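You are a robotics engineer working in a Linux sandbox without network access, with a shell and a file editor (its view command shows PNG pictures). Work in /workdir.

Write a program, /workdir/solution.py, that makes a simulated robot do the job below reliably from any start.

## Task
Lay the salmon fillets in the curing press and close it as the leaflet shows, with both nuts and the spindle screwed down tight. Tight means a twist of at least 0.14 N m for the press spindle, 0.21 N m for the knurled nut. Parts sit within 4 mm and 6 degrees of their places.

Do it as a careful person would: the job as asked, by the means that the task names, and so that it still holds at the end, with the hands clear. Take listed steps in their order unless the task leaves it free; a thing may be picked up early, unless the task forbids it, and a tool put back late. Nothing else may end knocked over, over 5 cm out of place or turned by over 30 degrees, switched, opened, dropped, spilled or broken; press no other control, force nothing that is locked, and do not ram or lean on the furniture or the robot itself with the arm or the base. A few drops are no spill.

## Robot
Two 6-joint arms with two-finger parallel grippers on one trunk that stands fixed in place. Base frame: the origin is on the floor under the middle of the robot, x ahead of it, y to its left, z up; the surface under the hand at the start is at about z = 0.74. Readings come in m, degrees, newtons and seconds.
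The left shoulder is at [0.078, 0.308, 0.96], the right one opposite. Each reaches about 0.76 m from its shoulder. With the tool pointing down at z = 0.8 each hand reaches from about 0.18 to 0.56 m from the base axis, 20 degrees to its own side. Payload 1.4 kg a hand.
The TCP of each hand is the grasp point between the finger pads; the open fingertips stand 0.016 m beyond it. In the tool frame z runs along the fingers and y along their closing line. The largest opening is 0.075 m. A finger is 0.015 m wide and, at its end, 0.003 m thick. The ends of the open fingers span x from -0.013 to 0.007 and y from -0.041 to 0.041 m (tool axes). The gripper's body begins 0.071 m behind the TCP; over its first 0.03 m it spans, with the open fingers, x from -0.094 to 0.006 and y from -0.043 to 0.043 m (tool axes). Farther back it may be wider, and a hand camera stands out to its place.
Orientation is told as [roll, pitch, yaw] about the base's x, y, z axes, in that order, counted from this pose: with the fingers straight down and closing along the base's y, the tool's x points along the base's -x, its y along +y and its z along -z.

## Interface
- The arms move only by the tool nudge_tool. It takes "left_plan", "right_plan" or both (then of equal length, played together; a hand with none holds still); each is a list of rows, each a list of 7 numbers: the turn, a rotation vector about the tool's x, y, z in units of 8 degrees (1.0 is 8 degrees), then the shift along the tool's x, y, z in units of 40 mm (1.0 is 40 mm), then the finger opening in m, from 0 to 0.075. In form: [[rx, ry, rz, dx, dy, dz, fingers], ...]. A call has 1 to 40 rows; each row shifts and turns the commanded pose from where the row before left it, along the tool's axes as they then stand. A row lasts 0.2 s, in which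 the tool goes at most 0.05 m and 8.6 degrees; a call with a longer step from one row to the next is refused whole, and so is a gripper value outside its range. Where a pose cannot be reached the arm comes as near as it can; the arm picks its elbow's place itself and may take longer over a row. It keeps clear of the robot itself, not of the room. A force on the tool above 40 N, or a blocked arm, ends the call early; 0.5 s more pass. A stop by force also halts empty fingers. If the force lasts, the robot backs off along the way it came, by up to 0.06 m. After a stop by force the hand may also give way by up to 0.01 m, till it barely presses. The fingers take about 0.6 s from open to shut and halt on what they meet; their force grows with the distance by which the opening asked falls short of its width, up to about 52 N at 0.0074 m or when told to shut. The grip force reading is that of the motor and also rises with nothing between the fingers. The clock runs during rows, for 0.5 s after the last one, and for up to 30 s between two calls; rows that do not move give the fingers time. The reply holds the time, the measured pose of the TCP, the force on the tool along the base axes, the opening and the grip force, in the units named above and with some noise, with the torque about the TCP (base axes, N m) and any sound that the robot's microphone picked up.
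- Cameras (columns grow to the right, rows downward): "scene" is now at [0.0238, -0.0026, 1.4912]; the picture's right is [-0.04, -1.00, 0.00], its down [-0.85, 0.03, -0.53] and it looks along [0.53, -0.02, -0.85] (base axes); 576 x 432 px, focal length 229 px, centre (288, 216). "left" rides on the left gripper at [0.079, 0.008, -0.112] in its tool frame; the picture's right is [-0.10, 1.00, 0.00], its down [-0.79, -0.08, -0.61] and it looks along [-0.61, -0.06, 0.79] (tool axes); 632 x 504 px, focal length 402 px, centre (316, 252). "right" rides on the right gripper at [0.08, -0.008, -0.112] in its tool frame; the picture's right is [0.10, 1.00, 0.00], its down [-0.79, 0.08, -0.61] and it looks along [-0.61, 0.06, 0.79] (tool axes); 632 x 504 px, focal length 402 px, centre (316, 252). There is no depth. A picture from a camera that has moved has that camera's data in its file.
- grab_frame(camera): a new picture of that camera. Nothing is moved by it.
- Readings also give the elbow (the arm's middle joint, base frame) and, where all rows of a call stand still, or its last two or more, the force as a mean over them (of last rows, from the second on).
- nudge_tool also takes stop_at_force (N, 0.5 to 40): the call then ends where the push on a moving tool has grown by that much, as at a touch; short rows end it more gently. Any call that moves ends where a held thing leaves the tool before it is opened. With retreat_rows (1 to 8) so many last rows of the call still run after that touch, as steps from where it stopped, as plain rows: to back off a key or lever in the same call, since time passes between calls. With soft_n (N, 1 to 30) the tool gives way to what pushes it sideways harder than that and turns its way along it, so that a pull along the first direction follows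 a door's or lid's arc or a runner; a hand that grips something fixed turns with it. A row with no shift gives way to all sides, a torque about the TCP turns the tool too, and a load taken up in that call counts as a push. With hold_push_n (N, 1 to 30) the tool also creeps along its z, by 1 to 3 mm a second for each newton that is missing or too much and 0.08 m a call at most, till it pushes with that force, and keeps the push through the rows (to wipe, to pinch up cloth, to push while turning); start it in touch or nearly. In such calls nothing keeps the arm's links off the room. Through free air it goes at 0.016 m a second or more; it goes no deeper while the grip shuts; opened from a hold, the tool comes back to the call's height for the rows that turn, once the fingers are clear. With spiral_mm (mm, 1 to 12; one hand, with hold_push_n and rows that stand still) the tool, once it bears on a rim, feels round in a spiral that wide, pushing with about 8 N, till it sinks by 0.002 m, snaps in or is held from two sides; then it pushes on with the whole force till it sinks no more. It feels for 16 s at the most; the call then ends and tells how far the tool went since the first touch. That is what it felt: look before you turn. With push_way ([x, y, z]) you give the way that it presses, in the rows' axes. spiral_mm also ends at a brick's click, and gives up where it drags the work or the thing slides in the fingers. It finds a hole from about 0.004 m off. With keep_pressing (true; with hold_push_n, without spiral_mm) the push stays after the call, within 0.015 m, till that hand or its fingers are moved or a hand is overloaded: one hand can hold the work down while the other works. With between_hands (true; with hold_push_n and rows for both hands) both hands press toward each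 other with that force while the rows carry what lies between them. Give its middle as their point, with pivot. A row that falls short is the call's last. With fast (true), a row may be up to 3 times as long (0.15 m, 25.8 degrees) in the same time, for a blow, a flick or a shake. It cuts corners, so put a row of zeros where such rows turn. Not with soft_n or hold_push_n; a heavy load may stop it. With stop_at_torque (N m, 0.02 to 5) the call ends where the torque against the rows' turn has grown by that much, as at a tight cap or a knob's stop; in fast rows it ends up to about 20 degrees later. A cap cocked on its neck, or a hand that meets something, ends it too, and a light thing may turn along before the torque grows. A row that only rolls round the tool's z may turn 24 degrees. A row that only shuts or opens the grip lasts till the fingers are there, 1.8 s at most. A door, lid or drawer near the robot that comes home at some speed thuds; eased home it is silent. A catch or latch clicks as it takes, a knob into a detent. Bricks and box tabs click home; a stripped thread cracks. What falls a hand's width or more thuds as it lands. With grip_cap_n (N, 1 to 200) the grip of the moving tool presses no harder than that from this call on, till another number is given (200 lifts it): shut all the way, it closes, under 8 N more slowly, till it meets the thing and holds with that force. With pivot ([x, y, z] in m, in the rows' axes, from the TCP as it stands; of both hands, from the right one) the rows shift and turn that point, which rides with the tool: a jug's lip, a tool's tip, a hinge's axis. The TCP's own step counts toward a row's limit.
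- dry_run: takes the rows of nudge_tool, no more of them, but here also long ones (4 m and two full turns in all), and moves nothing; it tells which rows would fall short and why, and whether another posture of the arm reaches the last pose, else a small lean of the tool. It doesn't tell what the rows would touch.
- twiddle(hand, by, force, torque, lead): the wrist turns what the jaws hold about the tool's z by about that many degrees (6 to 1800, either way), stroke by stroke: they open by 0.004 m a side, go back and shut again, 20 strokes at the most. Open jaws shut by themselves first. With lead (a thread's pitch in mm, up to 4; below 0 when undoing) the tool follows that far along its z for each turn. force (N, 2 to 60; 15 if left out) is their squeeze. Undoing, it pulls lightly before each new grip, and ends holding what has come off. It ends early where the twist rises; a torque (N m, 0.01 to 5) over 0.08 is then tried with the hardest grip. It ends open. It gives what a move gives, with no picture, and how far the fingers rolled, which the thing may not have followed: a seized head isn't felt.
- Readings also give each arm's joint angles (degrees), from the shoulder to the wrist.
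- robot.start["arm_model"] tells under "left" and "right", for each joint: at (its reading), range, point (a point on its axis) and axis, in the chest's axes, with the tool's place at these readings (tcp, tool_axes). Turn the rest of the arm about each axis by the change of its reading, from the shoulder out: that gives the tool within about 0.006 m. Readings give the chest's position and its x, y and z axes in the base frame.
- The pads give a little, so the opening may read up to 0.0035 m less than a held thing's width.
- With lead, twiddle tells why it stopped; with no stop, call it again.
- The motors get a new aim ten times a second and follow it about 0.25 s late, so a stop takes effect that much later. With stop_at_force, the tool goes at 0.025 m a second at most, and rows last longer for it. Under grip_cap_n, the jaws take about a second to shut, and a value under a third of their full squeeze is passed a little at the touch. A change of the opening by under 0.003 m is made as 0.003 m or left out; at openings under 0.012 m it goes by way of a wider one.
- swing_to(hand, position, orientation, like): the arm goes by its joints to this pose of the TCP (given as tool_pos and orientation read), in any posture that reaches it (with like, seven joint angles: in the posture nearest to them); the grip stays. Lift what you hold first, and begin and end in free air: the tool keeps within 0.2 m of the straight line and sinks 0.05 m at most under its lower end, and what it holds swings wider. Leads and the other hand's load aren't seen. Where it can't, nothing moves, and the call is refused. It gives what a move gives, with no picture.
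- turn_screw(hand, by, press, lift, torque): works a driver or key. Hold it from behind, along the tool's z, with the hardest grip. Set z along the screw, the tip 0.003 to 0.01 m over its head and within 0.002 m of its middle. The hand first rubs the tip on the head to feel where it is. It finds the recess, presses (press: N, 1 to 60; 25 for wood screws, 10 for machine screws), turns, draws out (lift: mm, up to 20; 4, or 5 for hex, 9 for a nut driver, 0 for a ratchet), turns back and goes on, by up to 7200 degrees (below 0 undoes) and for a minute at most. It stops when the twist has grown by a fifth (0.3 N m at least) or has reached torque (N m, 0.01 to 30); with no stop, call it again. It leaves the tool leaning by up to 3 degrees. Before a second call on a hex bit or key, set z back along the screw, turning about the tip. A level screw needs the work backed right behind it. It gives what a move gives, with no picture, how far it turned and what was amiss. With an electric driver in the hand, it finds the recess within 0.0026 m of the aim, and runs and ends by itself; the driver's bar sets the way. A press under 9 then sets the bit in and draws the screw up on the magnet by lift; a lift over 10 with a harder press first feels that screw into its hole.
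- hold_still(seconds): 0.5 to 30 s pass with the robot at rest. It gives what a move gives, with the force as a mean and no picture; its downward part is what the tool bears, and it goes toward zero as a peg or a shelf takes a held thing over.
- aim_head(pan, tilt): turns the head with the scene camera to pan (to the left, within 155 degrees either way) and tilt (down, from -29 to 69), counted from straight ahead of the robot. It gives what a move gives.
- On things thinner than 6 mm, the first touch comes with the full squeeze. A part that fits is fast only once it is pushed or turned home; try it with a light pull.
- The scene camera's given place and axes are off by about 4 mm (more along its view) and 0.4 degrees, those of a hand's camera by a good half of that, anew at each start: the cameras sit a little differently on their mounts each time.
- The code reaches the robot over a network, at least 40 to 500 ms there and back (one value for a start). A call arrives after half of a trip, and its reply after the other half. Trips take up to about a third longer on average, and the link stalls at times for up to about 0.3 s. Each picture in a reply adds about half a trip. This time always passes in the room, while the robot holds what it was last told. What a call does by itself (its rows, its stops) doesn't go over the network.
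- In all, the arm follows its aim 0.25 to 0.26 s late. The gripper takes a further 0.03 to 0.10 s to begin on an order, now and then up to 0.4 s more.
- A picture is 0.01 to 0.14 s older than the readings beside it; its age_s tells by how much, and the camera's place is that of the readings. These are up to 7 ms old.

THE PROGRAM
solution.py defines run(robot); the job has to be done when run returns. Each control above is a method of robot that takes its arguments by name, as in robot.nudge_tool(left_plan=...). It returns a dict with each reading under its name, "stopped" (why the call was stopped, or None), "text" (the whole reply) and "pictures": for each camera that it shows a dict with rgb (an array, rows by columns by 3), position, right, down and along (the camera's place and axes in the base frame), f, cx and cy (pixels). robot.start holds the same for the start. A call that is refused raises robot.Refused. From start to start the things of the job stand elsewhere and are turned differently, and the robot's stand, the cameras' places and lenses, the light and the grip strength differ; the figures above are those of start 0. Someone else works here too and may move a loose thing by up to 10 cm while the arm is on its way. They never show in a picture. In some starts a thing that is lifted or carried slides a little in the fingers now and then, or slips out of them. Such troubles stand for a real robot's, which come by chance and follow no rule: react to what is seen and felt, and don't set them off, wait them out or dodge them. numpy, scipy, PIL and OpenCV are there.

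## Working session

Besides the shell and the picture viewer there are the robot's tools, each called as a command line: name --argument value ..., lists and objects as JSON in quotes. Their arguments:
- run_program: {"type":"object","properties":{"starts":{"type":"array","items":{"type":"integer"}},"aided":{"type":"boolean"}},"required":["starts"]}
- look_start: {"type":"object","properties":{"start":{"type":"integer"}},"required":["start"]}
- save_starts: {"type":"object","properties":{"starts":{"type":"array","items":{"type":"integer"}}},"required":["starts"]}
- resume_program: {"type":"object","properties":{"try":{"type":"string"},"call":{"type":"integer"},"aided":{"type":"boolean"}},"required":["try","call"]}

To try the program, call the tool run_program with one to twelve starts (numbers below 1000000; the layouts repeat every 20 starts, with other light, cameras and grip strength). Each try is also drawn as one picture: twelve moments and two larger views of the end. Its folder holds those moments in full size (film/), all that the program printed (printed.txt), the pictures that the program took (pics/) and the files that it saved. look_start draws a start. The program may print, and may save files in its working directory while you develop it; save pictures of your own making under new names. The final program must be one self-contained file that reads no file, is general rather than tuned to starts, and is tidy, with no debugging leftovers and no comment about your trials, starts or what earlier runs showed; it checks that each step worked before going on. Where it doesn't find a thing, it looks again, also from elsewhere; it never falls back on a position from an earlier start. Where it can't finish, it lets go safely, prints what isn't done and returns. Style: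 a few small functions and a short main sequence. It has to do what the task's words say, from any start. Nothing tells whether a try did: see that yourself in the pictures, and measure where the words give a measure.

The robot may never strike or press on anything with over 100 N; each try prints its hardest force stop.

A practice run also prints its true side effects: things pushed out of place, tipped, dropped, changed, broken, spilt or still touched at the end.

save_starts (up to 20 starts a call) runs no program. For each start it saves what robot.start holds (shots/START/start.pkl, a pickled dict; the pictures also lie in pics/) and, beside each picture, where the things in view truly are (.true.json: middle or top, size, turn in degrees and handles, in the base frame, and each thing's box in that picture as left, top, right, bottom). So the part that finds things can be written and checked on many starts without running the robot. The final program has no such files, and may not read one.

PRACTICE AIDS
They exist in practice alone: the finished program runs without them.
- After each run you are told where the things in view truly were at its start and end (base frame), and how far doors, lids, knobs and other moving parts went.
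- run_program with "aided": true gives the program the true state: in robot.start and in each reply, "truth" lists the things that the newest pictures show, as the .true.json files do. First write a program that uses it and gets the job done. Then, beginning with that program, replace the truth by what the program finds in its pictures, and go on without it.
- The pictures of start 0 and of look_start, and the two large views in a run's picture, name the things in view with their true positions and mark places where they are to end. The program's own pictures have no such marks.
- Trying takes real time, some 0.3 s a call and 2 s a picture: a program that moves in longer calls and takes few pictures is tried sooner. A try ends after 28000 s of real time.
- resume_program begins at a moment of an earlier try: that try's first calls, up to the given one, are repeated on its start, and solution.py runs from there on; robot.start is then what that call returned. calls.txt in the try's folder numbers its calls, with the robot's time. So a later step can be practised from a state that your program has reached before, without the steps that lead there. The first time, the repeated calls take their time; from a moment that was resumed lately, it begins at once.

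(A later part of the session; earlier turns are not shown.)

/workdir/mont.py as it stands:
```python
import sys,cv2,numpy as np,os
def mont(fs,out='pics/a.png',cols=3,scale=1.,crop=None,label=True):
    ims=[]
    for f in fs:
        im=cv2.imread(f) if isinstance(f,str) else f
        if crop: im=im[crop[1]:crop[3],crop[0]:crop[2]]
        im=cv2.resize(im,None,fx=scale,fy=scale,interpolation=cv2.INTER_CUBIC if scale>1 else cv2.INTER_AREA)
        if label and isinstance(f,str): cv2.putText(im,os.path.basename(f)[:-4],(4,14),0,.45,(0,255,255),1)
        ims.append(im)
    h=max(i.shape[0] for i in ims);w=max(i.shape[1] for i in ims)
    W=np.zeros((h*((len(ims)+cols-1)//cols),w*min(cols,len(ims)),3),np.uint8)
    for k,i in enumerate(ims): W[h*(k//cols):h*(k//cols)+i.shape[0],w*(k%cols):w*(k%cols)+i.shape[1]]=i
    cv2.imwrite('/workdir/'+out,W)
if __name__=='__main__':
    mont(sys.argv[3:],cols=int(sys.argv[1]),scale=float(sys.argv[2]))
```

```bash
cd /workdir && cat src/f_plan.py
```

```text
# ---------------------------------------------------------------- clearance and routes

@functools.cache
def hand_spheres(opening):
    """Spheres on the gripper, in the tool's frame: rows of x, y, z, radius and the clearance wanted."""
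    points = [*skin_of(slab(100, 86, -90, -71, '', x=-44)[0], .013)]
    for sections in (finger(opening, side) for side in ENDS):
        for a, b, c, d in [*sections, *(sections[1:] + sections[:-1]) / 2]:
            count = 2 + int((a - d)[0] / .009)
            points += [*np.linspace(a, d, count), *np.linspace(b, c, count)]
    spheres = np.vstack([np.c_[points, np.zeros(len(points))],
                         np.linspace([-.044, 0, -.115, .03], [-.044, 0, -.166, .03], 4),
                         np.linspace([-.015, 0, -.115, .008], [.07, 0, -.112, .008], 8),
                         [[.08, y, -.112, .017] for y in (-.008, .008)]])
    return np.c_[spheres, .002 + .045 * np.minimum(norm(spheres[:, :3] - [0, 0, .016], axis=1), .2)]


def spine(links):
    """Points along the middle of the forearm, the wrist and the hand."""
    return np.vstack([apply(links[2], np.linspace([.06, 0, .06], [.22, 0, .06], 6)), apply(links[3], [[0, 0, 0], [0, 0, -.04]]),
                      apply(links[4], [[.03, 0, 0], [.06, 0, 0]]),
                      apply(links[6], [[-.044, 0, -.14], [-.044, 0, -.08], [0, 0, 0], [.05, 0, -.112]])])


class Space:
    """An arm's obstacles: the table, the parts, and the other arm if it stays beside.
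    One part may be left out, or taken to lie at another pose."""

    def __init__(self, world, arm, without=None, at=None, beside=False):
        bodies = [(thing.kind, thing.pose) for thing in world.things if thing is not without and thing.carrier is not arm]
        bodies += [] if at is None else [(without.kind, at)]
        self.arm, self.bodies = arm, [(kind, T[:3, 3], inv(T)) for kind, T in bodies]
        self.other = np.vstack([spine(arm.other.links(q)) for q in (arm.other.q, *arm.other.ahead)]) if beside else 9 * UP

    def gaps(self, spheres):
        """The distance to the table and to each near part, as a share of what is wanted."""
        points, radii, wanted = spheres[:, :3], spheres[:, 3], spheres[:, 4]
        low, high = points.min(0), points.max(0)
        gaps = [((points[:, 2] - TABLE - radii) / wanted).min()]
        for kind, centre, back in self.bodies:
            if norm(centre - np.clip(centre, low, high)) < kind.radius + .06:
                local = apply(back, points)
                k = (abs(local - kind.box[0]) - kind.box[1]).max(1) < radii + 3 * wanted
                if k.any():
                    gaps.append(((kind.distance(local[k]) - radii[k]) / wanted[k]).min())
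        return np.array(gaps)

    def clearances(self, q, opening, load=None):
        """The same for the whole arm and its load. The fingertips may all but brush the ground."""
        links = shift(z=.002) @ self.arm.stance() @ self.arm.links(q + self.arm.slack(q))
        hand, middle = hand_spheres(round(opening, 3)), spine(links)
        spheres = [np.c_[apply(links[6], hand[:, :3]), hand[:, 3:]], np.c_[middle[:10], np.tile([.036, .01], (10, 1))]]
        if load:
            skin = apply(load.place, load.kind.skin)
            spheres.append(np.c_[apply(links[6], skin), 0 * skin[:, 0], .004 + .04 * norm(skin, axis=1)])
        apart = norm(middle[:, None] - self.other, axis=-1).min()
        return np.r_[self.gaps(np.vstack(spheres)), (apart - .13) / .015]

    def room(self, path, opening, load):
        return min((self.clearances(q, opening, load).min() for q in path), default=9)

    def crowding(self, q, opening):
        gaps = self.clearances(q, opening)
        return (np.maximum(0, 2.5 - gaps) ** 3).sum() / 4 if gaps.min() > .4 else np.inf

    def open_above(self, T, opening, load):
        path = climb(self.arm, T, max(TABLE + .22, T[2, 3] + .04))
        return path is not None and self.room(path, opening, load) > .45


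def strain(q):
    """The cost of a posture near the arm's limits."""
    if q is None:
        return np.inf
    return (max(0, 50 - q[2]) / 25) ** 2 + (q[5] / 120) ** 2 * .3 + (q[5] / 120) ** 8 + ((q[4] - 90) / 80) ** 4 + (q[3] / 90) ** 8


def climb(arm, T, z):
    """Joint angles on the way from T up to the height z. Where the reach ends, the hand tips outward, then draws back."""
    path, give = [], 0
    outward = shift(*T[:3, 3]) @ spin('z', heading(T[:3, 3] - arm.shoulder))
    for rise in np.linspace(0, z - T[2, 3], 2 + int((z - T[2, 3]) / .02))[1:] if z > T[2, 3] else []:
        while True:
            q = arm.joints(outward @ shift(-.005 * max(0, give - 12), 0, rise) @ spin('y', -1.5 * min(give, 12)) @ inv(outward) @ T)
            if q is not None and q[2] > 19 + min(8, 70 * rise):
                break
            if (give := give + 1) > 50:
                return None
        path.append(q)
    return path


def above(arm, T, height):
    """The pose that the arm comes to when it climbs from T."""
    path = climb(arm, T, T[2, 3] + height)
    if path is None:
        raise Trouble(f'the {arm.name} arm cannot reach that far')
    return arm.true_pose(path[-1])


def route(world, arm, goal, opening):
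    """The lowest clear way to a pose: the legs up, across and down, each as joint angles and a step."""
    space, end, best = Space(world, arm, beside=True), arm.joints(goal), (-np.inf, None)
    if end is None:
        raise Trouble(f'the {arm.name} arm cannot reach that far')
    openings = arm.width, max(arm.width, opening), max(arm.width * bool(arm.load), opening)
    for z in TABLE + np.array([0, .09, .13, .17, .21, .25, .29, .33]):
        up, down = climb(arm, arm.tool, z), climb(arm, goal, z)
        if up is not None and down is not None:
            a, b = [arm.q, *up][-1], [end, *down][-1]
            legs = up, list(np.linspace(a, b, 3 + int(abs(b - a).max() / 2.5))), [end, *down][-2::-1]
            rooms = [space.room(leg, width, arm.load) for leg, width in zip(legs, openings)]
            worth = min(rooms[1], 2.5 * rooms[2], 2.5) + min(3 * rooms[0], 1)
            clear = rooms[1] > min(1, space.room([a], openings[1], arm.load) - .1) and rooms[2] > .4
            if clear and worth > best[0] + .05:
                best = worth, [(leg, top * np.clip(room / 2, .4, 1)) for leg, room, top in zip(legs, rooms, (.025, .04, .025))]
            if worth == 3.5:
                break
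    if best[1] is None:
        raise Trouble(f'the {arm.name} arm has no clear way')
    return best[1] if best[1][2][0] else best[1][:2]


# ---------------------------------------------------------------- grips

def sites(width, low, high, spots=((0, 0),), turns=(0,), cost=0):
    """Where a part is gripped (mm): at spots, across a width, with the fingertips down to low and the pads
    touching up to high. At turn 0 the fingers close along the part's y."""
    return [(cost + (x / 60) ** 2 * (len(spots) > 1), shift(x / 1000, y / 1000, (low + high) / 2000) @ spin('z', turn),
             width / 1000, (high - low) / 1000) for x, y in spots for turn in turns]


HOVER = .035
PAD = np.array([(x, 0, z) for z in range(-4, 17, 2) for x in np.linspace(np.interp(-z, -FINGER_Z, FINGER_BACK), 6.8, 5)]) / 1000
TILTS = (-30, -15, 0, 10, 20, 30, 38, 45, 50, 54, 58)
SITES = {
    DISH: sites(2.5, 12, 36, [(x, 57.75) for x in (-30, 0, 30)], (0, 180)) + sites(2.5, 12, 36, [(90.75, 0)], (90, 270), 1),
    RACK: sites(3, 32, 58, [(84.2, 0)], (90, 270)) + sites(32, 32, 58, [(84.2, 0)], (0, 180), 1),
    SACHET: [site for low in (3, 6, 8) for site in sites(22, low, 16, [(x, 0) for x in (-12, 0, 12)], cost=(low / 6) ** 2)],
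    FILLET: [site for x in (0, -8, 8, -16, 16) for low in (4, 8, 12) for site in sites(48, low, 24, [(x, 0)], cost=(x / 7) ** 2 + low / 8)],
    LEMON: sites(42, 2, 10), CUCUMBER: sites(41, 2, 10), CAP: sites(37, 2, 14),
    PLATE: sites(27.5, 10, 26, turns=range(0, 180, 15)),
    BEAM: sites(38, 2, 20, [(x, 0) for x in (-95, -75, -50, -25, 0, 25, 50, 75, 95)]),
    COLLAR: sites(28, 1.5, 9), NUT: sites(30, 4, 16), SPINDLE: sites(44, 60, 75, turns=(0, 15, 30, 45))}
LYING_SITES = sites(44, 14, 34, [(5, 0)], (0, 180))

# Site and tool count from the thing, final is the tool's pose counted from the seat.
Grip = collections.namedtuple('Grip', 'cost arm site tool width final opening', defaults=(None, None))


@functools.cache
def grip_at(depth, tilt, swing):
    """The tool's pose in a site's frame, tilted about the closing line, which is level but may be swung."""
    R = spin('z', swing) @ spin('y', -tilt) @ DOWNWARD
    pad = apply(R, PAD)
    middle = pad[pad[:, 2] < pad[:, 2].min() + depth].mean(0)
    return shift(-middle[0], -middle[1], -depth / 2 - pad[:, 2].min()) @ R


def grips(arms, kind, pose, rough=False):
    """Ways to hold a thing that lies at this pose, cheapest first. Rough ones may be swung."""
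    base, places = np.eye(4), SITES[kind]
    if lean(pose) > 45:
        base, places = inv(pose) @ shift(*apply(pose, [0, 0, .0625])[:2], TABLE) @ spin('z', heading(pose[:3, 2])), LYING_SITES
    swings = (0, -15, 15, -30, 30, -42, 42) if rough and kind in (FILLET, SACHET, SPINDLE) else (0,)
    return sorted((Grip(cost + (tilt / 45) ** 2 + (tilt < 0) + (swing / 15) ** 2, arm, base @ site,
                        base @ site @ grip_at(depth, tilt, swing), width + .0004 * abs(swing))
                   for cost, site, width, depth in places for tilt in TILTS for swing in swings for arm in arms),
                  key=lambda grip: grip.cost)


def best_pose(space, poses, openings, spares, limit=30):
    """The cheapest of these tool poses that has room, and reach for some spare moves: cost, index, opening."""
    arm, best = space.arm, (limit, None, None)
    for cost, i, q in sorted((strain(q), i, q) for i, q in enumerate(map(arm.joints, poses))):
        if cost >= best[0]:
            break
        if all(arm.joints(spare @ poses[i]) is not None for spare in spares):
            best = min([best] + [(cost + space.crowding(q, opening), i, opening) for opening in openings], key=lambda b: b[0])
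    return best


def placings(world, arms, thing, pose, task):
    """The grips of a thing that lies at this pose which can bring it to its seat, cheapest first."""
    goal, spaces, found = task.goal(), {arm: Space(world, arm, thing) for arm in arms}, []
    turns = [spin('z', turn) for turn in range(0, 360, 180 if thing.kind.period == 180 else 15)]
    spares = [shift(.006, 0, task.hover)] + [goal @ spin('z', -60) @ inv(goal) @ shift(.003, 0, .008)] * bool(task.torque)
    for grip in grips(arms, thing.kind, pose):
        space, load = spaces[grip.arm], Thing(thing.kind, inv(grip.tool))
        cost, i, _ = best_pose(space, [goal @ turn @ grip.tool for turn in turns], [grip.width + .005], spares)
        if i is not None and space.open_above(shift(z=task.hover) @ goal @ turns[i] @ grip.tool, grip.width, load):
            found.append(grip._replace(cost=grip.cost + cost, final=turns[i] @ grip.tool))
    return sorted(found, key=lambda grip: grip.cost)


def choose(world, thing, pose, options, limit=30):
    """The best of these grips that can take the thing where it lies, if any."""
    spaces, best = {arm: Space(world, arm, thing, pose) for arm in {grip.arm for grip in options}}, None
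    turns = [spin('z', turn) for turn in range(0, 360, 360 if lean(pose) > 45 else thing.kind.period or 15)]
    spare = shift(.002, 0, .045 if thing.kind is SPINDLE and lean(pose) < 45 else .02)
    for grip in itertools.takewhile(lambda grip: grip.cost < limit, options):
        space, openings = spaces[grip.arm], [min(grip.width + gap, OPEN) for gap in (.0045, .007, .013, .022)]
        cost, i, opening = best_pose(space, [pose @ turn @ grip.tool for turn in turns], openings, [spare], limit - grip.cost)
        if i is not None and space.open_above(pose @ turns[i] @ grip.tool, opening, None):
            limit = grip.cost + cost
            best = grip._replace(cost=limit, site=turns[i] @ grip.site, tool=turns[i] @ grip.tool, opening=opening)
    return best


# ---------------------------------------------------------------- handier places

def awkward(arm, kind, T):
    """The cost of a place on the table: things lie best at a handy distance, pointing at the shoulder."""
    way = T[:3, 3] - arm.shoulder
    turn = wrap(heading(T[:3, 2 if lean(T) > 45 else 0]) - heading(way), 360 if kind is SPINDLE else kind.period or 1)
    return ((norm(way[:2]) - .38) / .08) ** 2 + (turn / 35) ** 2


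def elbow_room(world, space, kind, T):
    """The least distance of a thing at T from the table's edge and from other things."""
    skin = apply(T, kind.skin)
    inside = min(cv2.pointPolygonTest(world.rim, p[:2], True) for p in apply(T, skin_of(kind.body, 1)))
    return min(inside, .02 * space.gaps(np.c_[skin, np.tile([0, .02], (len(skin), 1))])[1:].min(initial=3))


def free_spot(world, arm, task):
    """The place on the table for the arm's load from which it is best taken to its seat."""
    thing, space, found = arm.load, Space(world, arm), []
    kind = thing.kind
    rest = min((kind.rests[0] @ spin('z', side - heading(thing.place[1])) for side in (90, 270)),
               key=lambda T: (T @ inv(thing.place))[2, 2])
    options = placings(world, (arm, arm.other), thing, shift(z=TABLE) @ rest, task)
    takers = {grip.arm: grip.cost for grip in options[::-1]} or {arm: 0}
    spots = [shift(*arm.shoulder[:2], TABLE) @ spin('z', azimuth) @ shift(radius) @ spin('z', turn) @ rest
             for radius in np.arange(.3, .66, .035) for azimuth in range(-63, 64, 7) for turn in range(0, 360, 20)]
    places = collections.Counter()
    for T in sorted(spots, key=lambda T: min(cost + awkward(taker, kind, T) for taker, cost in takers.items())):
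        tool, place = T @ inv(thing.place), (*T[:2, 3] // .03, heading(T[:3, 0]) // 30 * bool(kind.period))
        q = arm.joints(shift(z=.004) @ tool)
        if places[place] < 3 and strain(q) < 3 and (room := elbow_room(world, space, kind, T)) > .008:
            cost = strain(q) + max(0, 3 - room / .012) ** 2 + space.crowding(q, arm.width + .012)
            if cost < np.inf and space.open_above(shift(z=.02) @ tool, arm.width, thing):
                grip = choose(world, thing, T, options)
                found.append((cost + (grip.cost if grip else 40 + awkward(arm, kind, T)), T))
                places[place] += 1
        if len(found) > (25 if any(cost < 30 for cost, _ in found) else 120):
            break
    if not found:
        raise Trouble(f'there is no place to set the {kind.name} down')
    return min(found, key=lambda item: item[0])[1]


def touches(arm, point, rolls):
    """Tool poses that set the closed fingertips' lowest edge on a point."""
    for tilt, roll, aside in itertools.product((25, 35, 45, 52, 57, 61, 65), rolls, (0, -25, 25, -50, 50)):
        T = hand_pose((0, 0, 0), heading(point - arm.shoulder) + aside, tilt, roll)
        tips = apply(T, [finger(0, side)[0] for side in ENDS]).reshape(-1, 3)
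        yield shift(*point - tips[tips[:, 2] < tips[:, 2].min() + .0005].mean(0)) @ T


def pulls(arm, thing):
    """Ways to draw a thing with the fingertips: a cost, the point where they catch it and the legs of their path.
    The beam is hooked by a hole, other things behind their far edge or as near to that as the arm gets."""
    def leg(degrees, length):
        return spin('z', degrees)[:3, 0] * length
    if thing.kind is BEAM:
        ways = [leg(degrees, length) for degrees in range(0, 360, 30) for length in (.05, .1, .15)]
        for end, first, second in itertools.product(ENDS, ways, ways):
            if first @ second > 0:
                yield 10 * (norm(first) + norm(second)), apply(thing.pose, [end * STUD_X / 1000, 0, .02]), (first, second)
        return
    skin = apply(thing.pose, np.vstack([skin_of(size, .003) for size in thing.kind.solids]))
    middle = skin.mean(0)
    for aside, short, length in itertools.product(range(-100, 101, 25), np.arange(0, .045, .007), (.03, .05, .08, .12)):
        way = leg(heading(arm.shoulder - middle) + aside, 1)
        strip = skin[abs(np.cross(skin - middle, way)[:, 2]) < .005]
        point = middle + way * (((strip - middle) @ way).min() - .008 + short)
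        yield 200 * short + (aside / 30) ** 2 + 30 * max(0, length - .08), np.r_[point[:2], strip[:, 2].max()], (way * length,)


def trail(thing, point, legs):
    """The poses that the thing takes as it is drawn; the beam follows its hook like a trailer."""
    T, poses = thing.pose, []
    for step in (leg / count for leg in legs for count in [round(norm(leg) / .01)] for _ in range(count)):
        tail = (T[:3, 3] - point) * [1, 1, 0]
        turn = np.degrees(np.cross(step, tail)[2] / norm(tail) / .19) if thing.kind is BEAM else 0
        T, point = shift(*point + step) @ spin('z', turn) @ shift(*-point) @ T, point + step
        poses.append(T)
    return poses


def clear_pulls(world, arms, thing):
    """The pulls that have room, handiest first: the arm, the tool's pose at the catch, the legs, the thing's last pose."""
    spaces, starts = {arm: Space(world, arm, thing) for arm in arms}, {}
    options = [(cost + awkward(arm, thing.kind, poses[-1]), arm, point, legs, poses) for arm in arms
               for cost, point, legs in pulls(arm, thing) if norm((point - arm.shoulder)[:2]) < .77
               for poses in [trail(thing, point, legs)]]
    least = min(.005, elbow_room(world, spaces[arms[0]], thing.kind, thing.pose) - .001)
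    for _, arm, point, legs, poses in sorted(options, key=lambda option: option[0]):
        space = spaces[arm]

        def cost(T):
            q = arm.joints(T)
            return np.inf if q is None or arm.joints(shift(z=.012) @ T) is None else strain(q) + space.crowding(q, 0)
        if (key := (arm, *point)) not in starts:
            found = [(cost(T), T) for T in touches(arm, point, (0, -45, 45) + (-90, 90) * (thing.kind is not BEAM))]
            starts[key] = [T for c, T in sorted(found, key=lambda item: item[0]) if c < np.inf and space.open_above(T, 0, None)]
        if starts[key] and all(elbow_room(world, space, thing.kind, T) > least for T in poses[::-1]):
            for T in starts[key][:12]:
                if all(cost(shift(*move) @ T) < np.inf for move in np.cumsum(np.repeat(legs, 3, 0) / 3, 0)):
                    yield arm, T, legs, poses[-1]
                    break


def choose_pull(world, arms, thing):
    """The handiest pull after which the thing can be gripped, or else has the freest way to the robot."""
    found = []
    for pull in itertools.islice(clear_pulls(world, arms, thing), 40):
        arm, _, _, end = pull
        if len(found) < 12 and choose(world, thing, end, grips(arms, thing.kind, end, True), 12):
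            return pull
        way = spin('z', heading(arm.shoulder - end[:3, 3]))[:3, 0]
        room = min(elbow_room(world, Space(world, arm, thing), thing.kind, shift(*way * far) @ end) for far in (.02, .04, .06))
        found.append((min(room, .008), pull))
    if not found:
        raise Trouble(f'the {thing.kind.name} is out of reach')
    return max(found, key=lambda item: item[0])[1]
```

```bash
cd /workdir && cat src/g_cell.py src/h_skill.py src/i_screw.py src/m_main.py
```

```text
# ---------------------------------------------------------------- looking

STOCK = (BASE, LEAFLET, DISH, BOARD, PLATE, RACK, BEAM, BLOCK, FILLET, FILLET, LEMON, LEMON, CUCUMBER, CUCUMBER,
         COLLAR, COLLAR, NUT, NUT, SPINDLE, SACHET, CAP)


def viewpoint(arm, target, distance, tilt, roll=0., above=18., aside=0.):
    """The pose from which the hand camera sees the target so many degrees above its picture's middle."""
    angle = np.radians(38 - above)
    seen = arm.mount[:3, 3] + distance * np.array([-np.sin(angle), 0, np.cos(angle)])
    for more in range(0, 40, 3):
        T = hand_pose((0, 0, 0), heading(np.subtract(target, arm.shoulder)) + aside, tilt + more, roll)
        T = shift(*np.subtract(target, apply(T, seen))) @ T
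        if strain(arm.joints(T)) < 1.5:
            break
    return T


def doubt_after(world, arm, q, thing):
    """How unsure (mm) the thing's pose would still be after a picture taken at these joint angles.
    Over the table's level that pose counts from the base."""
    eye, base = copy.copy(arm), world.of(BASE)[0]
    eye.q, eye.width = q, OPEN
    sight = Sight(arm.sample, eye)
    eye.mask_hand(sight)
    arm.other.mask_hand(sight)
    info, known = sight.promise(thing, world.things), world.belief.cov[np.ix_(thing.at, thing.at)]
    if thing.pose[2, 3] > TABLE + .02:
        A, H = adjoint(inv(thing.pose) @ base.pose), world.coupling(base, thing)
        unsure = A @ inv(sight.promise(base, world.things) + np.diag(spread(1.2, .4) ** -2)) @ A.T
        info, known = solve(np.eye(6) + info @ unsure, info), H @ world.belief.cov @ H.T
    cov = inv(info + inv(known + np.diag(spread(.7, .7) ** 2)))
    return 1000 * np.sqrt(np.diag(cov) @ np.repeat([1, thing.kind.radius ** 2 / 3], 3))


def way_to_view(world, arm, thing):
    """The route to the clear pose from which the arm's camera tells most about the thing, if there is one."""
    space, target, views = Space(world, arm, beside=True), apply(thing.pose, thing.kind.box[0]), []
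    for distance, tilt, roll, aside in itertools.product((.2, .26, .33, .4), (0, 25, 45), (0, -60, 60), (0, -35, 35)):
        T = viewpoint(arm, target, distance + thing.kind.radius / 2, tilt, roll, 13, aside)
        if (q := arm.joints(T)) is not None and q[2] < 145 and (cost := space.crowding(q, OPEN)) < .7:
            views.append((cost + strain(q) / 4 + abs(q - arm.q).max() / 300 + doubt_after(world, arm, q, thing), T))
    for _, T in sorted(views, key=lambda view: view[0])[:15]:
        with contextlib.suppress(Trouble):
            return route(world, arm, T, OPEN)


class Cell:
    """The robot and what it knows."""

    def __init__(self, robot):
        self.robot, self.world = robot, World()
        self.head = Head(self.world.belief)
        self.arms = [Arm(robot, name, self.world.belief) for name in ('left', 'right')]
        self.arms[0].other, self.arms[1].other = self.arms[::-1]
        self.stock = [self.world.add(kind) for kind in STOCK]
        self.base, self.out, self.last = self.stock[0], self.arms[0], None

    def park(self, arm):
        if norm(arm.tool[:3, 3] - arm.home[:3, 3]) > .05:
            arm.travel(route(self.world, arm, arm.home, arm.opening), arm.opening)

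    def go(self, arm, goal, opening=OPEN):
        """Brings one arm to a pose, with the other out of its way. A hand with a load stays shut."""
        opening = arm.opening if arm.load else opening
        self.park(arm.other)
        self.out = arm
        arm.travel(route(self.world, arm, goal, opening), opening)

    def watch(self, arm, thing):
        """Brings an empty hand to where it sees the thing well, if there is such a place."""
        if way := way_to_view(self.world, arm, thing):
            arm.travel(way, OPEN)

    def search(self, view):
        for thing in self.stock:
            if thing not in self.world.things:
                self.world.find(view, thing)
        for spindle, block in itertools.product(self.world.of(SPINDLE), self.world.of(BLOCK)):
            stands = lean(spindle.pose) < 20 and spindle.pose[2, 3] < TABLE + .01
            if stands and norm((spindle.pose - block.pose)[:2, 3]) > .012:
                self.world.lay(block, shift(*spindle.pose[:2, 3], TABLE), 3, 15)

    def overview(self):
        for arm in sorted(self.arms, key=lambda arm: arm is self.out):
            self.park(arm)
        return View(self.robot.grab_frame(camera='scene')['pictures']['scene'], self.head)

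    def locate(self, kind, near):
        """The loose thing of that kind that is nearest to a place. If none is known, it is looked for from all sides."""
        def views():
            yield self.overview()
            for target, arm in itertools.product(((.5, .05), (.42, .35), (.36, .05), (.68, .3), (.68, 0)), self.arms):
                self.go(arm, viewpoint(arm, (target[0], target[1] * arm.side, TABLE), .4, 10))
                self.look(arm)
                yield self.last
        pictures = views()
        while not (things := [thing for thing in self.world.of(kind) if not thing.carrier]):
            if (view := next(pictures, None)) is None:
                raise Trouble(f'the {kind.name} was not found')
            self.search(view)
        return min(things, key=lambda thing: norm(thing.pose[:3, 3] - near))

    def look(self, arm, sought=None):
        """Takes a picture with the hand and brings the belief up to date; a loose part that has left its place
        is sought round it. Gives how well each thing fits."""
        view = self.last = arm.view()
        shares = self.world.review(view)
        for thing, share in shares.items():
            if not thing.carrier and thing.kind in SITES and share < (.55 if thing is sought else .3):
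                plain = thing is sought or len(view.outline(thing, self.world.things)[0]) > 50
                if plain and self.world.find(view, thing, thing.pose[:3, 3]):
                    shares[thing] = 1
        return shares

    def survey(self):
        """Finds all parts from above, then learns each arm's errors from views of the press."""
        for arm in self.arms:
            for turn in (0, -25, 25):
                arm.follow([arm.joints(hand_pose((.55, .3 * arm.side, 1.1), turn, 60))], .04)
                if arm.find_mount(View(self.robot.grab_frame(camera=arm.name)['pictures'][arm.name], arm)) > .7:
                    break
            arm.follow([arm.joints(arm.home)], .04)
        self.robot.aim_head(pan=0, tilt=54)
        view = self.overview()
        self.world.find_table(view)
        self.search(view)
        middle = apply(self.locate(BASE, np.zeros(3)).pose, [0, 0, .03])
        for arm in self.arms:
            self.go(arm, viewpoint(arm, middle, .4, 15))
            doubt = self.world.belief.cov.copy()
            self.world.measure(arm.view(), self.base, .3)
            self.world.belief.cov = doubt
            self.look(arm)
            for target in ((middle, .36, 22, 60), (middle, .36, 22, -60), ((.44, .32 * arm.side, .75), .4, 6, 0, 14),
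                           ((.68, .25 * arm.side, .75), .44, 20)):
                self.go(arm, viewpoint(arm, *target))
                self.look(arm)
                self.search(self.last)


# ---------------------------------------------------------------- taking and putting

SQUEEZE = {FILLET: 5, LEMON: 4, CUCUMBER: 4, SACHET: 5}
CROSS = np.array([[1, 0, 0], [-1, 0, 0], [0, 1, 0], [0, -1, 0]])
FINGERTIPS = [0, 0, .01] + .025 * CROSS
DITHER = [(0, 0), (0, 0), (.001, 0), (-.0005, .0009), (-.0005, -.0009), (-.0015, 0), (.0008, .0013), (.0008, -.0013)]


def confirm(cell, arm, thing):
    """Looks whether the thing still lies where it was."""
    before = thing.pose
    share = cell.look(arm, thing).get(thing)
    if share is not None and share < .45:
        cell.world.forget(thing)
        raise Trouble(f'the {thing.kind.name} is not where it was')
    if thing.kind.distance(apply(inv(before) @ thing.pose, thing.kind.skin)).max() > .008:
        raise Trouble(f'the {thing.kind.name} has moved')


def inspect(cell, thing):
    """Takes a close look at a thing, with the hand that is there already or else the one on its side."""
    arm = cell.out if norm(cell.out.tool[:3, 3] - thing.pose[:3, 3]) < .2 else cell.arms[int(thing.pose[1, 3] < cell.base.pose[1, 3])]
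    cell.park(arm.other)
    cell.out = arm
    cell.watch(arm, thing)
    confirm(cell, arm, thing)


def approach(cell, arm, thing, tool, opening, height=0.):
    """Brings the tool from above to a height over a pose that counts from the thing."""
    cell.go(arm, above(arm, thing.pose @ tool, HOVER), opening)
    confirm(cell, arm, thing)
    arm.trim(above(arm, thing.pose @ tool, HOVER), FINGERTIPS, .002)
    arm.glide(shift(z=height) @ thing.pose @ tool, .008)
    confirm(cell, arm, thing)
    arm.trim(shift(z=height) @ thing.pose @ tool, FINGERTIPS, .0014)


def rise(arm, height=HOVER):
    arm.follow(climb(arm, arm.tool, arm.tool[2, 3] + height) or [arm.q], .01)


def take(cell, thing, grip):
    arm = grip.arm
    approach(cell, arm, thing, grip.tool, grip.opening)
    arm.jaws(0, grip_cap_n=SQUEEZE.get(thing.kind, 200))
    cell.world.attach(thing, arm, grip.site)
    arm.load, arm.grip = thing, grip
    rise(arm, HOVER + .015 * (thing.kind is SPINDLE))
    check_hold(cell, arm)


def check_hold(cell, arm, witness=False):
    """Measures how the load sits in the hand; the other hand may watch too."""
    thing = arm.load
    cell.world.unsettle(thing, .3, 1.5)
    shares = [cell.look(eye).get(thing) for eye in (arm, arm.other)[:1 + witness]]
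    if not arm.holding or max([share for share in shares if share is not None], default=1) < .45:
        raise Trouble(f'the {thing.kind.name} is not in the hand as it should be')


def align(cell, arm, goal, within):
    """Brings the load to a pose, which is reckoned anew after each look."""
    thing = arm.load
    for _ in range(4):
        check_hold(cell, arm, True)
        tool, corners = goal() @ inv(thing.place), apply(thing.place, CROSS * np.maximum(thing.kind.box[1], .025))
        miss = norm(arm.miss(tool, corners), axis=1).max()
        arm.trim(tool, corners, within)
        if miss < within + .0015 and norm(arm.miss(tool, corners).mean(0)) < 1.5 * within:
            return


def release(cell, arm, z=None):
    """Opens as far as there is room and leaves the load to rest, at the height z if that is known."""
    thing, space = arm.load, Space(cell.world, arm)
    pose, arm.load = thing.pose, None
    if z is None:
        cell.world.lay(thing, pose, 2, 3)
    else:
        cell.world.hand_over(thing, None, level(pose, z), spread((1.2, 1.2, .6), (.6, .6, 1.5)))
    arm.let_go(arm.grip.width + max(gap for gap in (.005, .009, .014)
                                    if gap < .006 or space.clearances(arm.q, arm.grip.width + gap).min() > .7))
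    rise(arm)


def peck(cell, arm, goal, mouth):
    """Lets a point of the load find into its fit, which it enters with the load at the goal. The hand lines it up,
    sinks with a small wiggle, and if it still rides high, tries again a little aside."""
    thing = arm.load
    for aside in DITHER:
        arm.glide(shift(z=.004) @ goal() @ inv(thing.place), .004)
        align(cell, arm, lambda: shift(*aside, .004) @ goal(), .0007)
        wiggle = [(.0003 * i * np.cos(i), .0003 * i * np.sin(i), -.006 - .0004 * i) for i in range(9)]
        arm.creep(apply(thing.place, mouth), [(0, 0, -.004), *wiggle, (0, 0, -.01)], True)
        cell.world.unsettle(cell.base, .7, .7)
        check_hold(cell, arm, True)
        if (apply(thing.pose, mouth) - apply(goal(), mouth))[2] < -.003:
            return
    raise Trouble(f'the {thing.kind.name} does not go on')


def put(cell, arm, task):
    """Lowers the load to its seat while the other hand watches."""
    thing, turn = arm.load, arm.grip.final @ inv(arm.grip.tool)

    def seat(z):
        return shift(z=z) @ task.goal() @ turn
    cell.go(arm, seat(task.hover) @ inv(thing.place))
    check_hold(cell, arm)
    ahead = [arm.joints(seat(0) @ spin('z', turn) @ inv(thing.place)) for turn in (0, -30, -60)[:3 if task.torque else 1]]
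    arm.ahead = [q for q in ahead if q is not None]
    cell.watch(arm.other, thing)
    arm.ahead = []
    align(cell, arm, lambda: seat(task.hover), .002)
    q = arm.joints(seat(.002) @ inv(thing.place))
    if q is None or Space(cell.world, arm).clearances(q, arm.grip.width).min() < .3:
        raise Trouble(f'the {thing.kind.name} has shifted in the hand')
    if task.torque:
        start_thread(cell, arm, seat)
        return release(cell, arm, thing.pose[2, 3])
    if thing.kind is BEAM:
        far = STUD_X / 1000 * -np.sign(arm.grip.site[0, 3] + arm.grip.tool[0, 3])
        peck(cell, arm, lambda: seat(task.entry) @ shift(far) @ spin('y', 2.2 * np.sign(far)) @ shift(-far), [far, 0, 0])
        peck(cell, arm, lambda: seat(task.entry) @ shift(-far) @ spin('y', 2.2 * np.sign(far)) @ shift(far), [-far, 0, 0])
    elif thing.kind in (COLLAR, CAP):
        peck(cell, arm, lambda: seat(task.entry), [0, 0, 0])
    threaded_on = thing.kind in (BEAM, COLLAR, CAP)
    arm.glide(seat(.001 if threaded_on else .003) @ inv(thing.place), .005, threaded_on)
    if not threaded_on:
        align(cell, arm, lambda: seat(.002), .001)
    release(cell, arm, seat(0)[2, 3])
    cell.look(arm.other)


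def set_down(cell, arm, task):
    """Lays the load on a free part of the table."""
    spot = free_spot(cell.world, arm, task)
    cell.go(arm, above(arm, spot @ inv(arm.load.place), .02))
    check_hold(cell, arm)
    arm.glide(spot @ inv(arm.load.place), .006, True)
    release(cell, arm)


def draw(cell, thing):
    """Draws a thing that cannot be gripped closer with the closed fingertips."""
    arm, catch, legs, end = choose_pull(cell.world, cell.arms, thing)
    tool = inv(thing.pose) @ catch
    approach(cell, arm, thing, tool, 0, .004)
    down = shift(z=-.006 if thing.kind is BEAM else -.004) @ thing.pose @ tool
    arm.follow(arm.line(down, *(shift(*move) @ down for move in np.cumsum(legs, 0))), .007, True)
    rise(arm)
    cell.world.lay(thing, end, 10, 10)
    cell.world.forget(thing)
    cell.world.find(arm.view(), thing, end[:3, 3])


def empty_hands(cell, task):
    """Gets both hands empty after a trouble."""
    for arm in cell.arms:
        if arm.load and arm.holding:
            set_down(cell, arm, task)
        elif arm.load:
            thing, arm.load = arm.load, None
            cell.world.lay(thing, level(thing.pose, TABLE), 10, 10)
            cell.world.forget(thing)


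# ---------------------------------------------------------------- screwing

def swing(arm, axis, tool, start, end, degrees=7, **options):
    """Swings the hand about a vertical axis, by so many degrees a row. Gives whether it came to the end."""
    path = [arm.joints(axis @ spin('z', a) @ tool) for a in np.linspace(start, end, 2 + int(abs(end - start) / 4))]
    return arm.follow([q for q in path if q is not None] or [arm.q], .03, bool(options), 1, degrees, **options)


def start_thread(cell, arm, seat):
    """Sets the load on its thread and turns it in, until it withstands a light pull."""
    thing = arm.load
    for aside in DITHER:
        arm.glide(seat(.004) @ inv(thing.place), .004)
        align(cell, arm, lambda: shift(*aside) @ seat(.004), .0007)
        wiggle = [(.0002 * i * np.cos(i), .0002 * i * np.sin(i), -.005 - .0004 * i) for i in range(8)]
        arm.creep(thing.place[:3, 3], [(0, 0, -.004), *wiggle, (0, 0, -.008)], True)
        cell.world.unsettle(cell.base, .7, .7)
        check_hold(cell, arm, True)
        axis = level(thing.pose, thing.pose[2, 3])
        swing(arm, shift(z=-.002) @ axis, inv(axis) @ arm.tool, 0, -55, 5, stop_at_torque=.3)
        arm.creep(thing.place[:3, 3], [(0, 0, .005)], True)
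        cell.world.unsettle(cell.base, 1, 1)
        check_hold(cell, arm, True)
        if (thing.pose - seat(0))[2, 3] < .0015:
            return arm.creep(thing.place[:3, 3], [(0, 0, -.001)], True)
    raise Trouble(f'the {thing.kind.name} does not catch its thread')


def widest_sweep(world, arms, thing, axis, travel):
    """The grip that can swing farthest round a screw, now and once that has sunk: the grip and its two end angles."""
    _, site, width, depth = SITES[thing.kind][0]
    best = (0, None)
    for arm, tilt in itertools.product(arms, range(0, 61, 10)):
        space, tool = Space(world, arm, thing), site @ grip_at(depth, tilt, 0)

        def clear(T):
            q = arm.joints(T)
            return strain(q) < 1.5 and space.clearances(q, width + .014).min() > 1.2
        good = [all(clear(shift(.003, 0, z) @ axis @ spin('z', a) @ tool) for z in (.015, -travel)) for a in range(0, 360, 10)]
        runs = [list(run) for ok, run in itertools.groupby(range(-360, 360, 10), lambda a: good[a // 10]) if ok]
        for run in runs:
            if (worth := min(run[-1] - run[0], 200) - tilt / 3) > best[0]:
                best = worth, (Grip(0, arm, site, tool, width, None, width + .014), run[-1], run[0])
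    if best[1] is None:
        raise Trouble(f'the {thing.kind.name} cannot be turned')
    return best[1]


# ---------------------------------------------------------------- the job

class Task:
    """A part's seat on its support (mm), the height over it at which the part enters, and the twist that it needs.
    A screw's seat is where its thread begins."""

    def __init__(self, kind, support, x, y, z, turn=0, entry=0, torque=0):
        self.kind, self.support, self.seat = kind, support, shift(x / 1000, y / 1000, z / 1000) @ spin('z', turn)
        self.entry, self.hover, self.torque, self.thing = entry / 1000, max(entry + 15, 30) / 1000, torque, None

    def goal(self):
        return self.support.pose @ self.seat

    def met_by(self, thing, slack=0.):
        off = inv(self.goal()) @ thing.pose
        height = max(off[2, 3], 0) if self.torque else abs(off[2, 3])
        turn = wrap(heading(off[:3, 0]), 180) * (self.kind.period == 180)
        return norm(off[:2, 3]) < .0025 + slack and height < .0025 + slack and abs(turn) < 4 and lean(off) < 4.5


def leaflet(cell):
    """The leaflet's steps, each with its parts."""
    base, plate = cell.base, cell.stock[STOCK.index(PLATE)]
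    return [[Task(DISH, base, 0, 0, 24, entry=6)], [Task(RACK, base, 0, 0, 28, entry=32)],
            [Task(FILLET, base, 46, 0, 36, 90), Task(FILLET, base, -46, 0, 36, 90), Task(SACHET, base, 0, 0, 36, 90)],
            [Task(kind, base, x, y, 62) for kind, x, y in
             ((CUCUMBER, 46, -23), (LEMON, -46, -23), (LEMON, 46, 23), (CUCUMBER, -46, 23))],
            [Task(PLATE, base, 0, 0, 72, entry=14)], [Task(CAP, plate, 0, 0, 16, entry=10)],
            [Task(BEAM, base, 0, 0, 128.2, entry=36)],
            [Task(COLLAR, base, end * STUD_X, 0, 148.2, entry=16) for end in ENDS],
            [Task(NUT, base, end * STUD_X, 0, 164, torque=.21) for end in ENDS],
            [Task(SPINDLE, base, 0, 0, 148.2, torque=.14)]]


def advance(cell, thing, task):
    """Puts the thing in its place, or if no grip allows that, somewhere handier."""
    world, pose = cell.world, thing.pose
    if grip := choose(world, thing, pose, placings(world, cell.arms, thing, pose, task)):
        take(cell, thing, grip)
        put(cell, grip.arm, task)
    elif grip := choose(world, thing, pose, grips(cell.arms, thing.kind, pose, True)):
        take(cell, thing, grip)
        set_down(cell, grip.arm, task)
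    else:
        draw(cell, thing)


def install(cell, task):
    """Works at a part until a look shows it in its place."""
    if task.thing and task.met_by(task.thing, .0012):
        return
    if task.thing:
        cell.world.hand_over(task.thing, None, task.thing.pose, spread(1, 1))
        task.thing = None
    for attempt in range(14):
        try:
            empty_hands(cell, task)
            thing = cell.locate(task.kind, task.goal()[:3, 3])
            inspect(cell, thing)
            if task.met_by(thing, min(.0002 * attempt, .001)):
                task.thing = thing
                return cell.world.hand_over(thing, cell.base, thing.pose, spread(.5, .5))
            advance(cell, thing, task)
        except Trouble as trouble:
            print(f'{task.kind.name}: {trouble}')
    raise Trouble(f'the {task.kind.name} is not in its place')
```

```bash
cd /workdir && cat dev.py x8.py; cat ed.py m.sh; ls runs | tail -20
```

```text
# ======================= DEV HARNESS (not part of the final program)
import copyreg, pickle, os, time, traceback, glob, sys, types
np.set_printoptions(precision=1, suppress=True, linewidth=200)
KINDS = {k.name: k for k in list(globals().values()) if isinstance(k, Kind)}
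class _Save(pickle.Pickler):
    def persistent_id(s, o):
        if isinstance(o, Kind): return ('kind', o.name)
        if isinstance(o, Spy): return ('robot', 0)
        if isinstance(o, Sight): return ('none', 0)
        if isinstance(o, type) and globals().get(o.__name__) is o and o.__module__ == Kind.__module__: return ('class', o.__name__)
class _Load(pickle.Unpickler):
    def persistent_load(s, p): return {'kind': lambda n: KINDS[n], 'robot': lambda n: SPY, 'none': lambda n: None, 'class': lambda n: globals()[n]}[p[0]](p[1])
SPY = None
def log(*a):
    with open('log.txt', 'a') as f: print(f'[{SPY.calls:3d} {SPY.time:6.1f}]', *a, file=f)
class Spy:
    def __init__(s, r): s.r, s.calls, s.time, s.start, s.Refused, s.truth, s.reply, s.n = r, 0, r.start.get('time', 0), r.start, r.Refused, None, r.start, 0
    def __getattr__(s, name):
        def call(**kw):
            s.calls += 1
            r = getattr(s.r, name)(**kw); s.time = r.get('time', s.time); s.truth = r.get('truth') if name == 'grab_frame' else s.truth
            if name != 'grab_frame': s.reply = r
            for x in r.get('truth') or []:
                if x['name'] == 'press base':
                    now = (*x['centre'], x['yaw'])
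                    if s.__dict__.get('was', now) != now: log('   BASE MOVED', name, now)
                    s.was = now
            with open('calls_full.txt', 'a') as f: print(s.calls, name, {k: (len(v) if k.endswith('plan') else v) for k, v in kw.items()}, '\n   ', r['text'].replace('\n', ' | ')[:1500], file=f)
            extra = [l for l in r['text'].split('\n') if not l.startswith(('time', 'left_', 'right_', 'chest', 'head', 'left joints', 'right joints', 'stops so far'))] if name != 'grab_frame' else []
            if extra: log('   !', name, ' | '.join(extra)[:300])
            return r
        return call
def short(t): return t.kind.name.replace('press ', '').replace(' slice', '').split()[-1][:6]
def verr(cell, t):
    """error against the truth, relative to the base, mm"""
    T = SPY.truth or []; out = ''
    for x in T:
        if x['name'] == 'press base': cell.tbase = x
    if not hasattr(cell, 'tbase'): return ''
    b = cell.tbase; B = shift(b['centre'][0], b['centre'][1], TABLE) @ spin('z', b['yaw']); E = cell.base.pose
    if (B[:3, 0] @ E[:3, 0]) < 0: B = B @ spin('z', 180)
    c = apply(B @ inv(E) @ t.pose, [0, 0, t.kind.height / 2]); d = [(c - x['centre'], x) for x in T if x['name'] == t.kind.name]
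    if not d: return ''
    e, x = min(d, key=lambda a: norm(a[0]))
    return f"err{(e * 1000).round(0)} tilt {lean(t.pose):.0f}/{x['tilt']}"
FOCUS = [None]
_look = Cell.look
def look(cell, arm, sought=None):
    t0 = time.process_time(); r = _look(cell, arm, sought); v = cell.last; SPY.n += 1
    im = cv2.resize(v.rgb[..., ::-1], None, fx=2, fy=2, interpolation=cv2.INTER_CUBIC)
    for t in cell.world.things:
        for u in v.project(apply(t.pose, v.outline(t, cell.world.things)[0])):
            cv2.circle(im, tuple(int(a) for a in np.round(u * 2 + .5)), 1, (0, 255, 0) if r.get(t, 0) > .55 else (0, 0, 255), -1)
    cv2.imwrite(f'd{SPY.calls:04d}.jpg', im)
    f = arm.load or arm.other.load or sought or FOCUS[0]
    log('look', arm.name[0], f'{time.process_time() - t0:.1f}s', f'w{arm.width * 1000:.1f}', *([short(f), f'{r.get(f, -1):.2f}', verr(cell, f)] if f else []),
        *(['inhand', f.place[:3, 3] * 1000] if f and f.held else []), *(['off', offset(TASK[0], f)] if f and TASK[0] and TASK[0].kind is f.kind and offset(TASK[0], f) else []), '| low:', *[f'{short(t)}{s:.1f}' for t, s in r.items() if s < .55])
    return r
Cell.look = look
_trim = Arm.trim
def trim(arm, goal, points, within):
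    m = lambda: f"{arm.miss(goal, points).mean(0) * 1000 * [1, 1, 2]}{norm(arm.miss(goal, points), axis=1).max() * 1000:.1f}"
    c = SPY.calls; a = m(); _trim(arm, goal, points, within)
    if SPY.calls > c: log('trim', a, '->', m(), SPY.calls - c, 'calls')
Arm.trim = trim
_take = take
def take(cell, thing, grip):
    FOCUS[0] = thing; G = inv(grip.site) @ grip.tool
    log('TAKE', short(thing), thing.pose[:3, 3] * 1000, grip.arm.name, 'ROUGH' * (grip.final is None), f'cost {grip.cost:.1f} tilt {np.degrees(np.arctan2(-G[2, 0], -G[2, 2])):.0f} swing {np.degrees(np.arcsin(G[0, 1])):.0f} open {grip.opening * 1000:.0f} at', grip.site[:3, 3] * 1000)
    return _take(cell, thing, grip)
_creep = Arm.creep
def creep(arm, point, moves, touch=False):
    a = apply(arm.tool, point); f = arm.force; _creep(arm, point, moves, touch)
    log('creep', np.array(moves[-1]) * 1000, 'went', (apply(arm.tool, point) - a) * 1000, 'F', f, '->', arm.force)
Arm.creep = creep
_print = print
def print(*a, **k):
    if 'file' in k: return _print(*a, **k)
    log('PRINT', *a)
_pull = choose_pull
def choose_pull(world, arms, thing):
    FOCUS[0] = thing; t0 = time.process_time(); r = _pull(world, arms, thing)
    log('PULL', short(thing), thing.pose[:3, 3] * 1000, r[0].name, 'catch', r[1][:3, 3] * 1000, 'q', r[0].joints(r[1]), 'legs', *[l[:2] * 1000 for l in r[2]], f'{time.process_time() - t0:.0f}s'); return r
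_spot = free_spot
def free_spot(world, arm, task):
    t0 = time.process_time(); T = _spot(world, arm, task); log('SPOT', T[:3, 3] * 1000, round(heading(T[:3, 2 if lean(T) > 45 else 0])), f'{time.process_time() - t0:.0f}s'); return T
TASK = [None]
def offset(task, thing):
    off = inv(task.goal()) @ thing.pose
    return f'{off[:3, 3] * 1000} turn {wrap(heading(off[:3, 0]), thing.kind.period or 1):.1f} lean {lean(off):.1f}' if norm(off[:3, 3]) < .07 else ''
_met = Task.met_by
def met_by(task, thing, slack=0.):
    r = _met(task, thing, slack); TASK[0] = task
    if offset(task, thing): log('SEATED' if r else 'NOT SEATED', short(thing), offset(task, thing))
    return r
Task.met_by = met_by
def steps(cell, which):
    for i in which:
        if i in cell.done: continue
        layer = cell.layers[i]
        for task in layer * 2:
            was = task.thing; install(cell, task)
            if was is None: snap(cell, f'{i} {task.kind.name}')
        cell.done.add(i)
def begin(robot):
    if SPY.time > 5: return restore()
    cell = Cell(robot); cell.survey(); cell.done = set(); cell.layers = leaflet(cell); snap(cell, 'survey'); return cell
_bv = way_to_view
def way_to_view(world, arm, thing):
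    t0 = time.process_time(); r = _bv(world, arm, thing)
    if not thing.held: FOCUS[0] = thing
    if r is None: log('NO VIEW'); return r
    d = (arm.true_pose(r[-1][0][-1]) @ arm.mount)[:3, 3] - thing.pose[:3, 3]; log('view', arm.name[0], short(thing), f'dist {norm(d):.2f} az {heading(d):.0f} el {np.degrees(np.arcsin(d[2] / norm(d))):.0f} {time.process_time() - t0:.0f}s'); return r
def start_no(): return int(os.getcwd().split('_start')[-1])
def torque(arm): return np.array(SPY.reply[arm.name + '_wrist_torque'])
def jt(arm):
    L = arm.links(arm.q); f = force(arm); return arm.axes(L).T @ np.r_[f, torque(arm) + np.cross(L[6][:3, 3], f)]
def force(arm): return np.array(SPY.reply[arm.name + '_force'])
def snap(cell, tag):
    SPY.hold_still(seconds=.5)
    with open(f'snap_{SPY.time:.1f}.pkl', 'wb') as f: _Save(f).dump((cell, SPY.calls))
    log('SNAP', tag)
def restore():
    """the cell of the snapshot taken at the time at which this try begins"""
    s = os.getcwd().split('_start')[-1]
    files = sorted(glob.glob(f'/workdir/runs/*_start{s}/snap_*.pkl'), key=lambda f: (abs(float(f.split('snap_')[1][:-4]) - SPY.time) // .3, -os.path.getmtime(f)))
    with open(files[0], 'rb') as f: cell, SPY.calls = _Load(f).load()
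    log('RESTORED', files[0]); return cell
def run(robot):
    global SPY
    SPY = Spy(robot)
    try: experiment(SPY)
    except Exception: log(traceback.format_exc()); _print(traceback.format_exc()[-150:])
    log('END cpu', round(time.process_time()))
def tru(name, p):
    T = [x for x in SPY.reply.get('truth') or [] if x['name'] == name]
    if not T: return ''
    x = min(T, key=lambda x: norm(np.array(x['centre']) - p)); return f"TRUE {x['centre']} yaw {x['yaw']} tilt {x['tilt']}"
def state(cell, arm, thing, axis, tool, tag):
    T = inv(axis) @ arm.tool @ inv(tool); m = arm.torque + np.cross(arm.tool[:3, 3] - axis[:3, 3], arm.force)
    log(tag, 'at', T[:3, 3] * 1000, 'az', round(heading(T[:3, 0]), 1), 'F', arm.force, f'Mz {m[2]:.3f} ({arm.torque[2]:.2f})', 'dev', arm.aim - arm.q, f'w{arm.width * 1000:.1f}', tru(thing.kind.name, axis[:3, 3]))
    return m[2], heading(T[:3, 0])
def tighten(cell, task, cap=20):
    thing, world = task.thing, cell.world; TASK[0] = task; FOCUS[0] = thing
    def axis(): return shift(z=(thing.pose - task.goal())[2, 3]) @ task.goal()
    grip, start, end = widest_sweep(world, cell.arms, thing, axis(), .007 if thing.kind is NUT else .046)
    arm, tool = grip.arm, grip.tool
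    if thing.kind is SPINDLE: end = start - (start - end) // 60 * 60
    log('SWEEP', arm.name, start, end, 'tilt', lean(tool))
    cell.go(arm, above(arm, axis() @ spin('z', start) @ tool, HOVER), grip.opening)
    cell.look(arm); arm.glide(axis() @ spin('z', start) @ tool)
    for k in range(150):
        world.belief.widen(thing, spread((0, 0, 1), (0, 0, 10))); world.unsettle(cell.base, .5, .5)
        cell.look(arm); A = axis()
        arm.trim(A @ spin('z', start) @ tool, FINGERTIPS, .002)
        arm.jaws(0, grip_cap_n=cap); state(cell, arm, thing, A, tool, 'shut')
        near = thing.kind is NUT and (A - task.goal())[2, 3] < -.0052
        done = swing(arm, A, tool, start, end, 3 if near else 7, stop_at_torque=.2)
        m, now = state(cell, arm, thing, A, tool, f'stroke {k} {done}')
        now = start - (start - now + 20) % 360 + 20
        if not done or m > .16:
            snap(cell, 'stopped')
            for j in range(8):
                swing(arm, A, tool, now, now - 2 - j, 1, stop_at_torque=1); m, _ = state(cell, arm, thing, A, tool, f'more {j}')
                if m > .4: break
            cell.look(arm)
        arm.let_go(grip.opening)
        if m > .25: rise(arm); cell.look(arm); return
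        swing(arm, A, tool, now, start)
def experiment(robot):
    cell = begin(robot)
    if start_no() in (3, 4, 7): return steps(cell, range(6))
    steps(cell, (6, 7, 8))
    for task in cell.layers[8]: tighten(cell, task); snap(cell, 'tight')
def sub(f,a,b,n=1):
    f=f if '/' in f or f.endswith('.py') else [p for p in __import__('glob').glob('/workdir/src/*.py') if p.split('/')[-1].startswith(f)][0]
    s=open(f).read(); assert a in s,(f,a); open(f,'w').write(s.replace(a,b) if n==0 else s.replace(a,b,n))
def span(f,a,b,new):
    f=f if '/' in f or f.endswith('.py') else [p for p in __import__('glob').glob('/workdir/src/*.py') if p.split('/')[-1].startswith(f)][0]
    s=open(f).read(); i=s.index(a); j=s.index(b,i) if b else len(s); open(f,'w').write(s[:i]+new+s[j:])
#!/bin/bash
# m.sh cols scale run:n ...
python3 - "$@" <<'P'
import sys; sys.path.insert(0,'/workdir')
from mont import mont
import cv2,glob
ims=[]
for a in sys.argv[3:]:
    p=a.split(':'); f=glob.glob(f'/workdir/runs/{int(p[0]):03d}_start{p[1]}/d{int(p[2]):04d}.jpg')[0]; im=cv2.imread(f)
    if len(p)>3:
        x,y,w,h=map(int,p[3].split(',')); im=im[y:y+h,x:x+w]
    im=cv2.resize(im,None,fx=float(sys.argv[2]),fy=float(sys.argv[2]),interpolation=cv2.INTER_AREA)
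    cv2.putText(im,':'.join(p[1:3]),(4,16),0,.55,(0,255,255),1); ims.append(im)
mont(ims,cols=int(sys.argv[1]))
P
018_start9
019_start0
019_start1
019_start13
019_start2
019_start5
019_start9
020_start0
020_start12
020_start5
021_start10
021_start11
021_start3
021_start4
021_start7
021_start8
022_start10
022_start3
022_start4
022_start8
```

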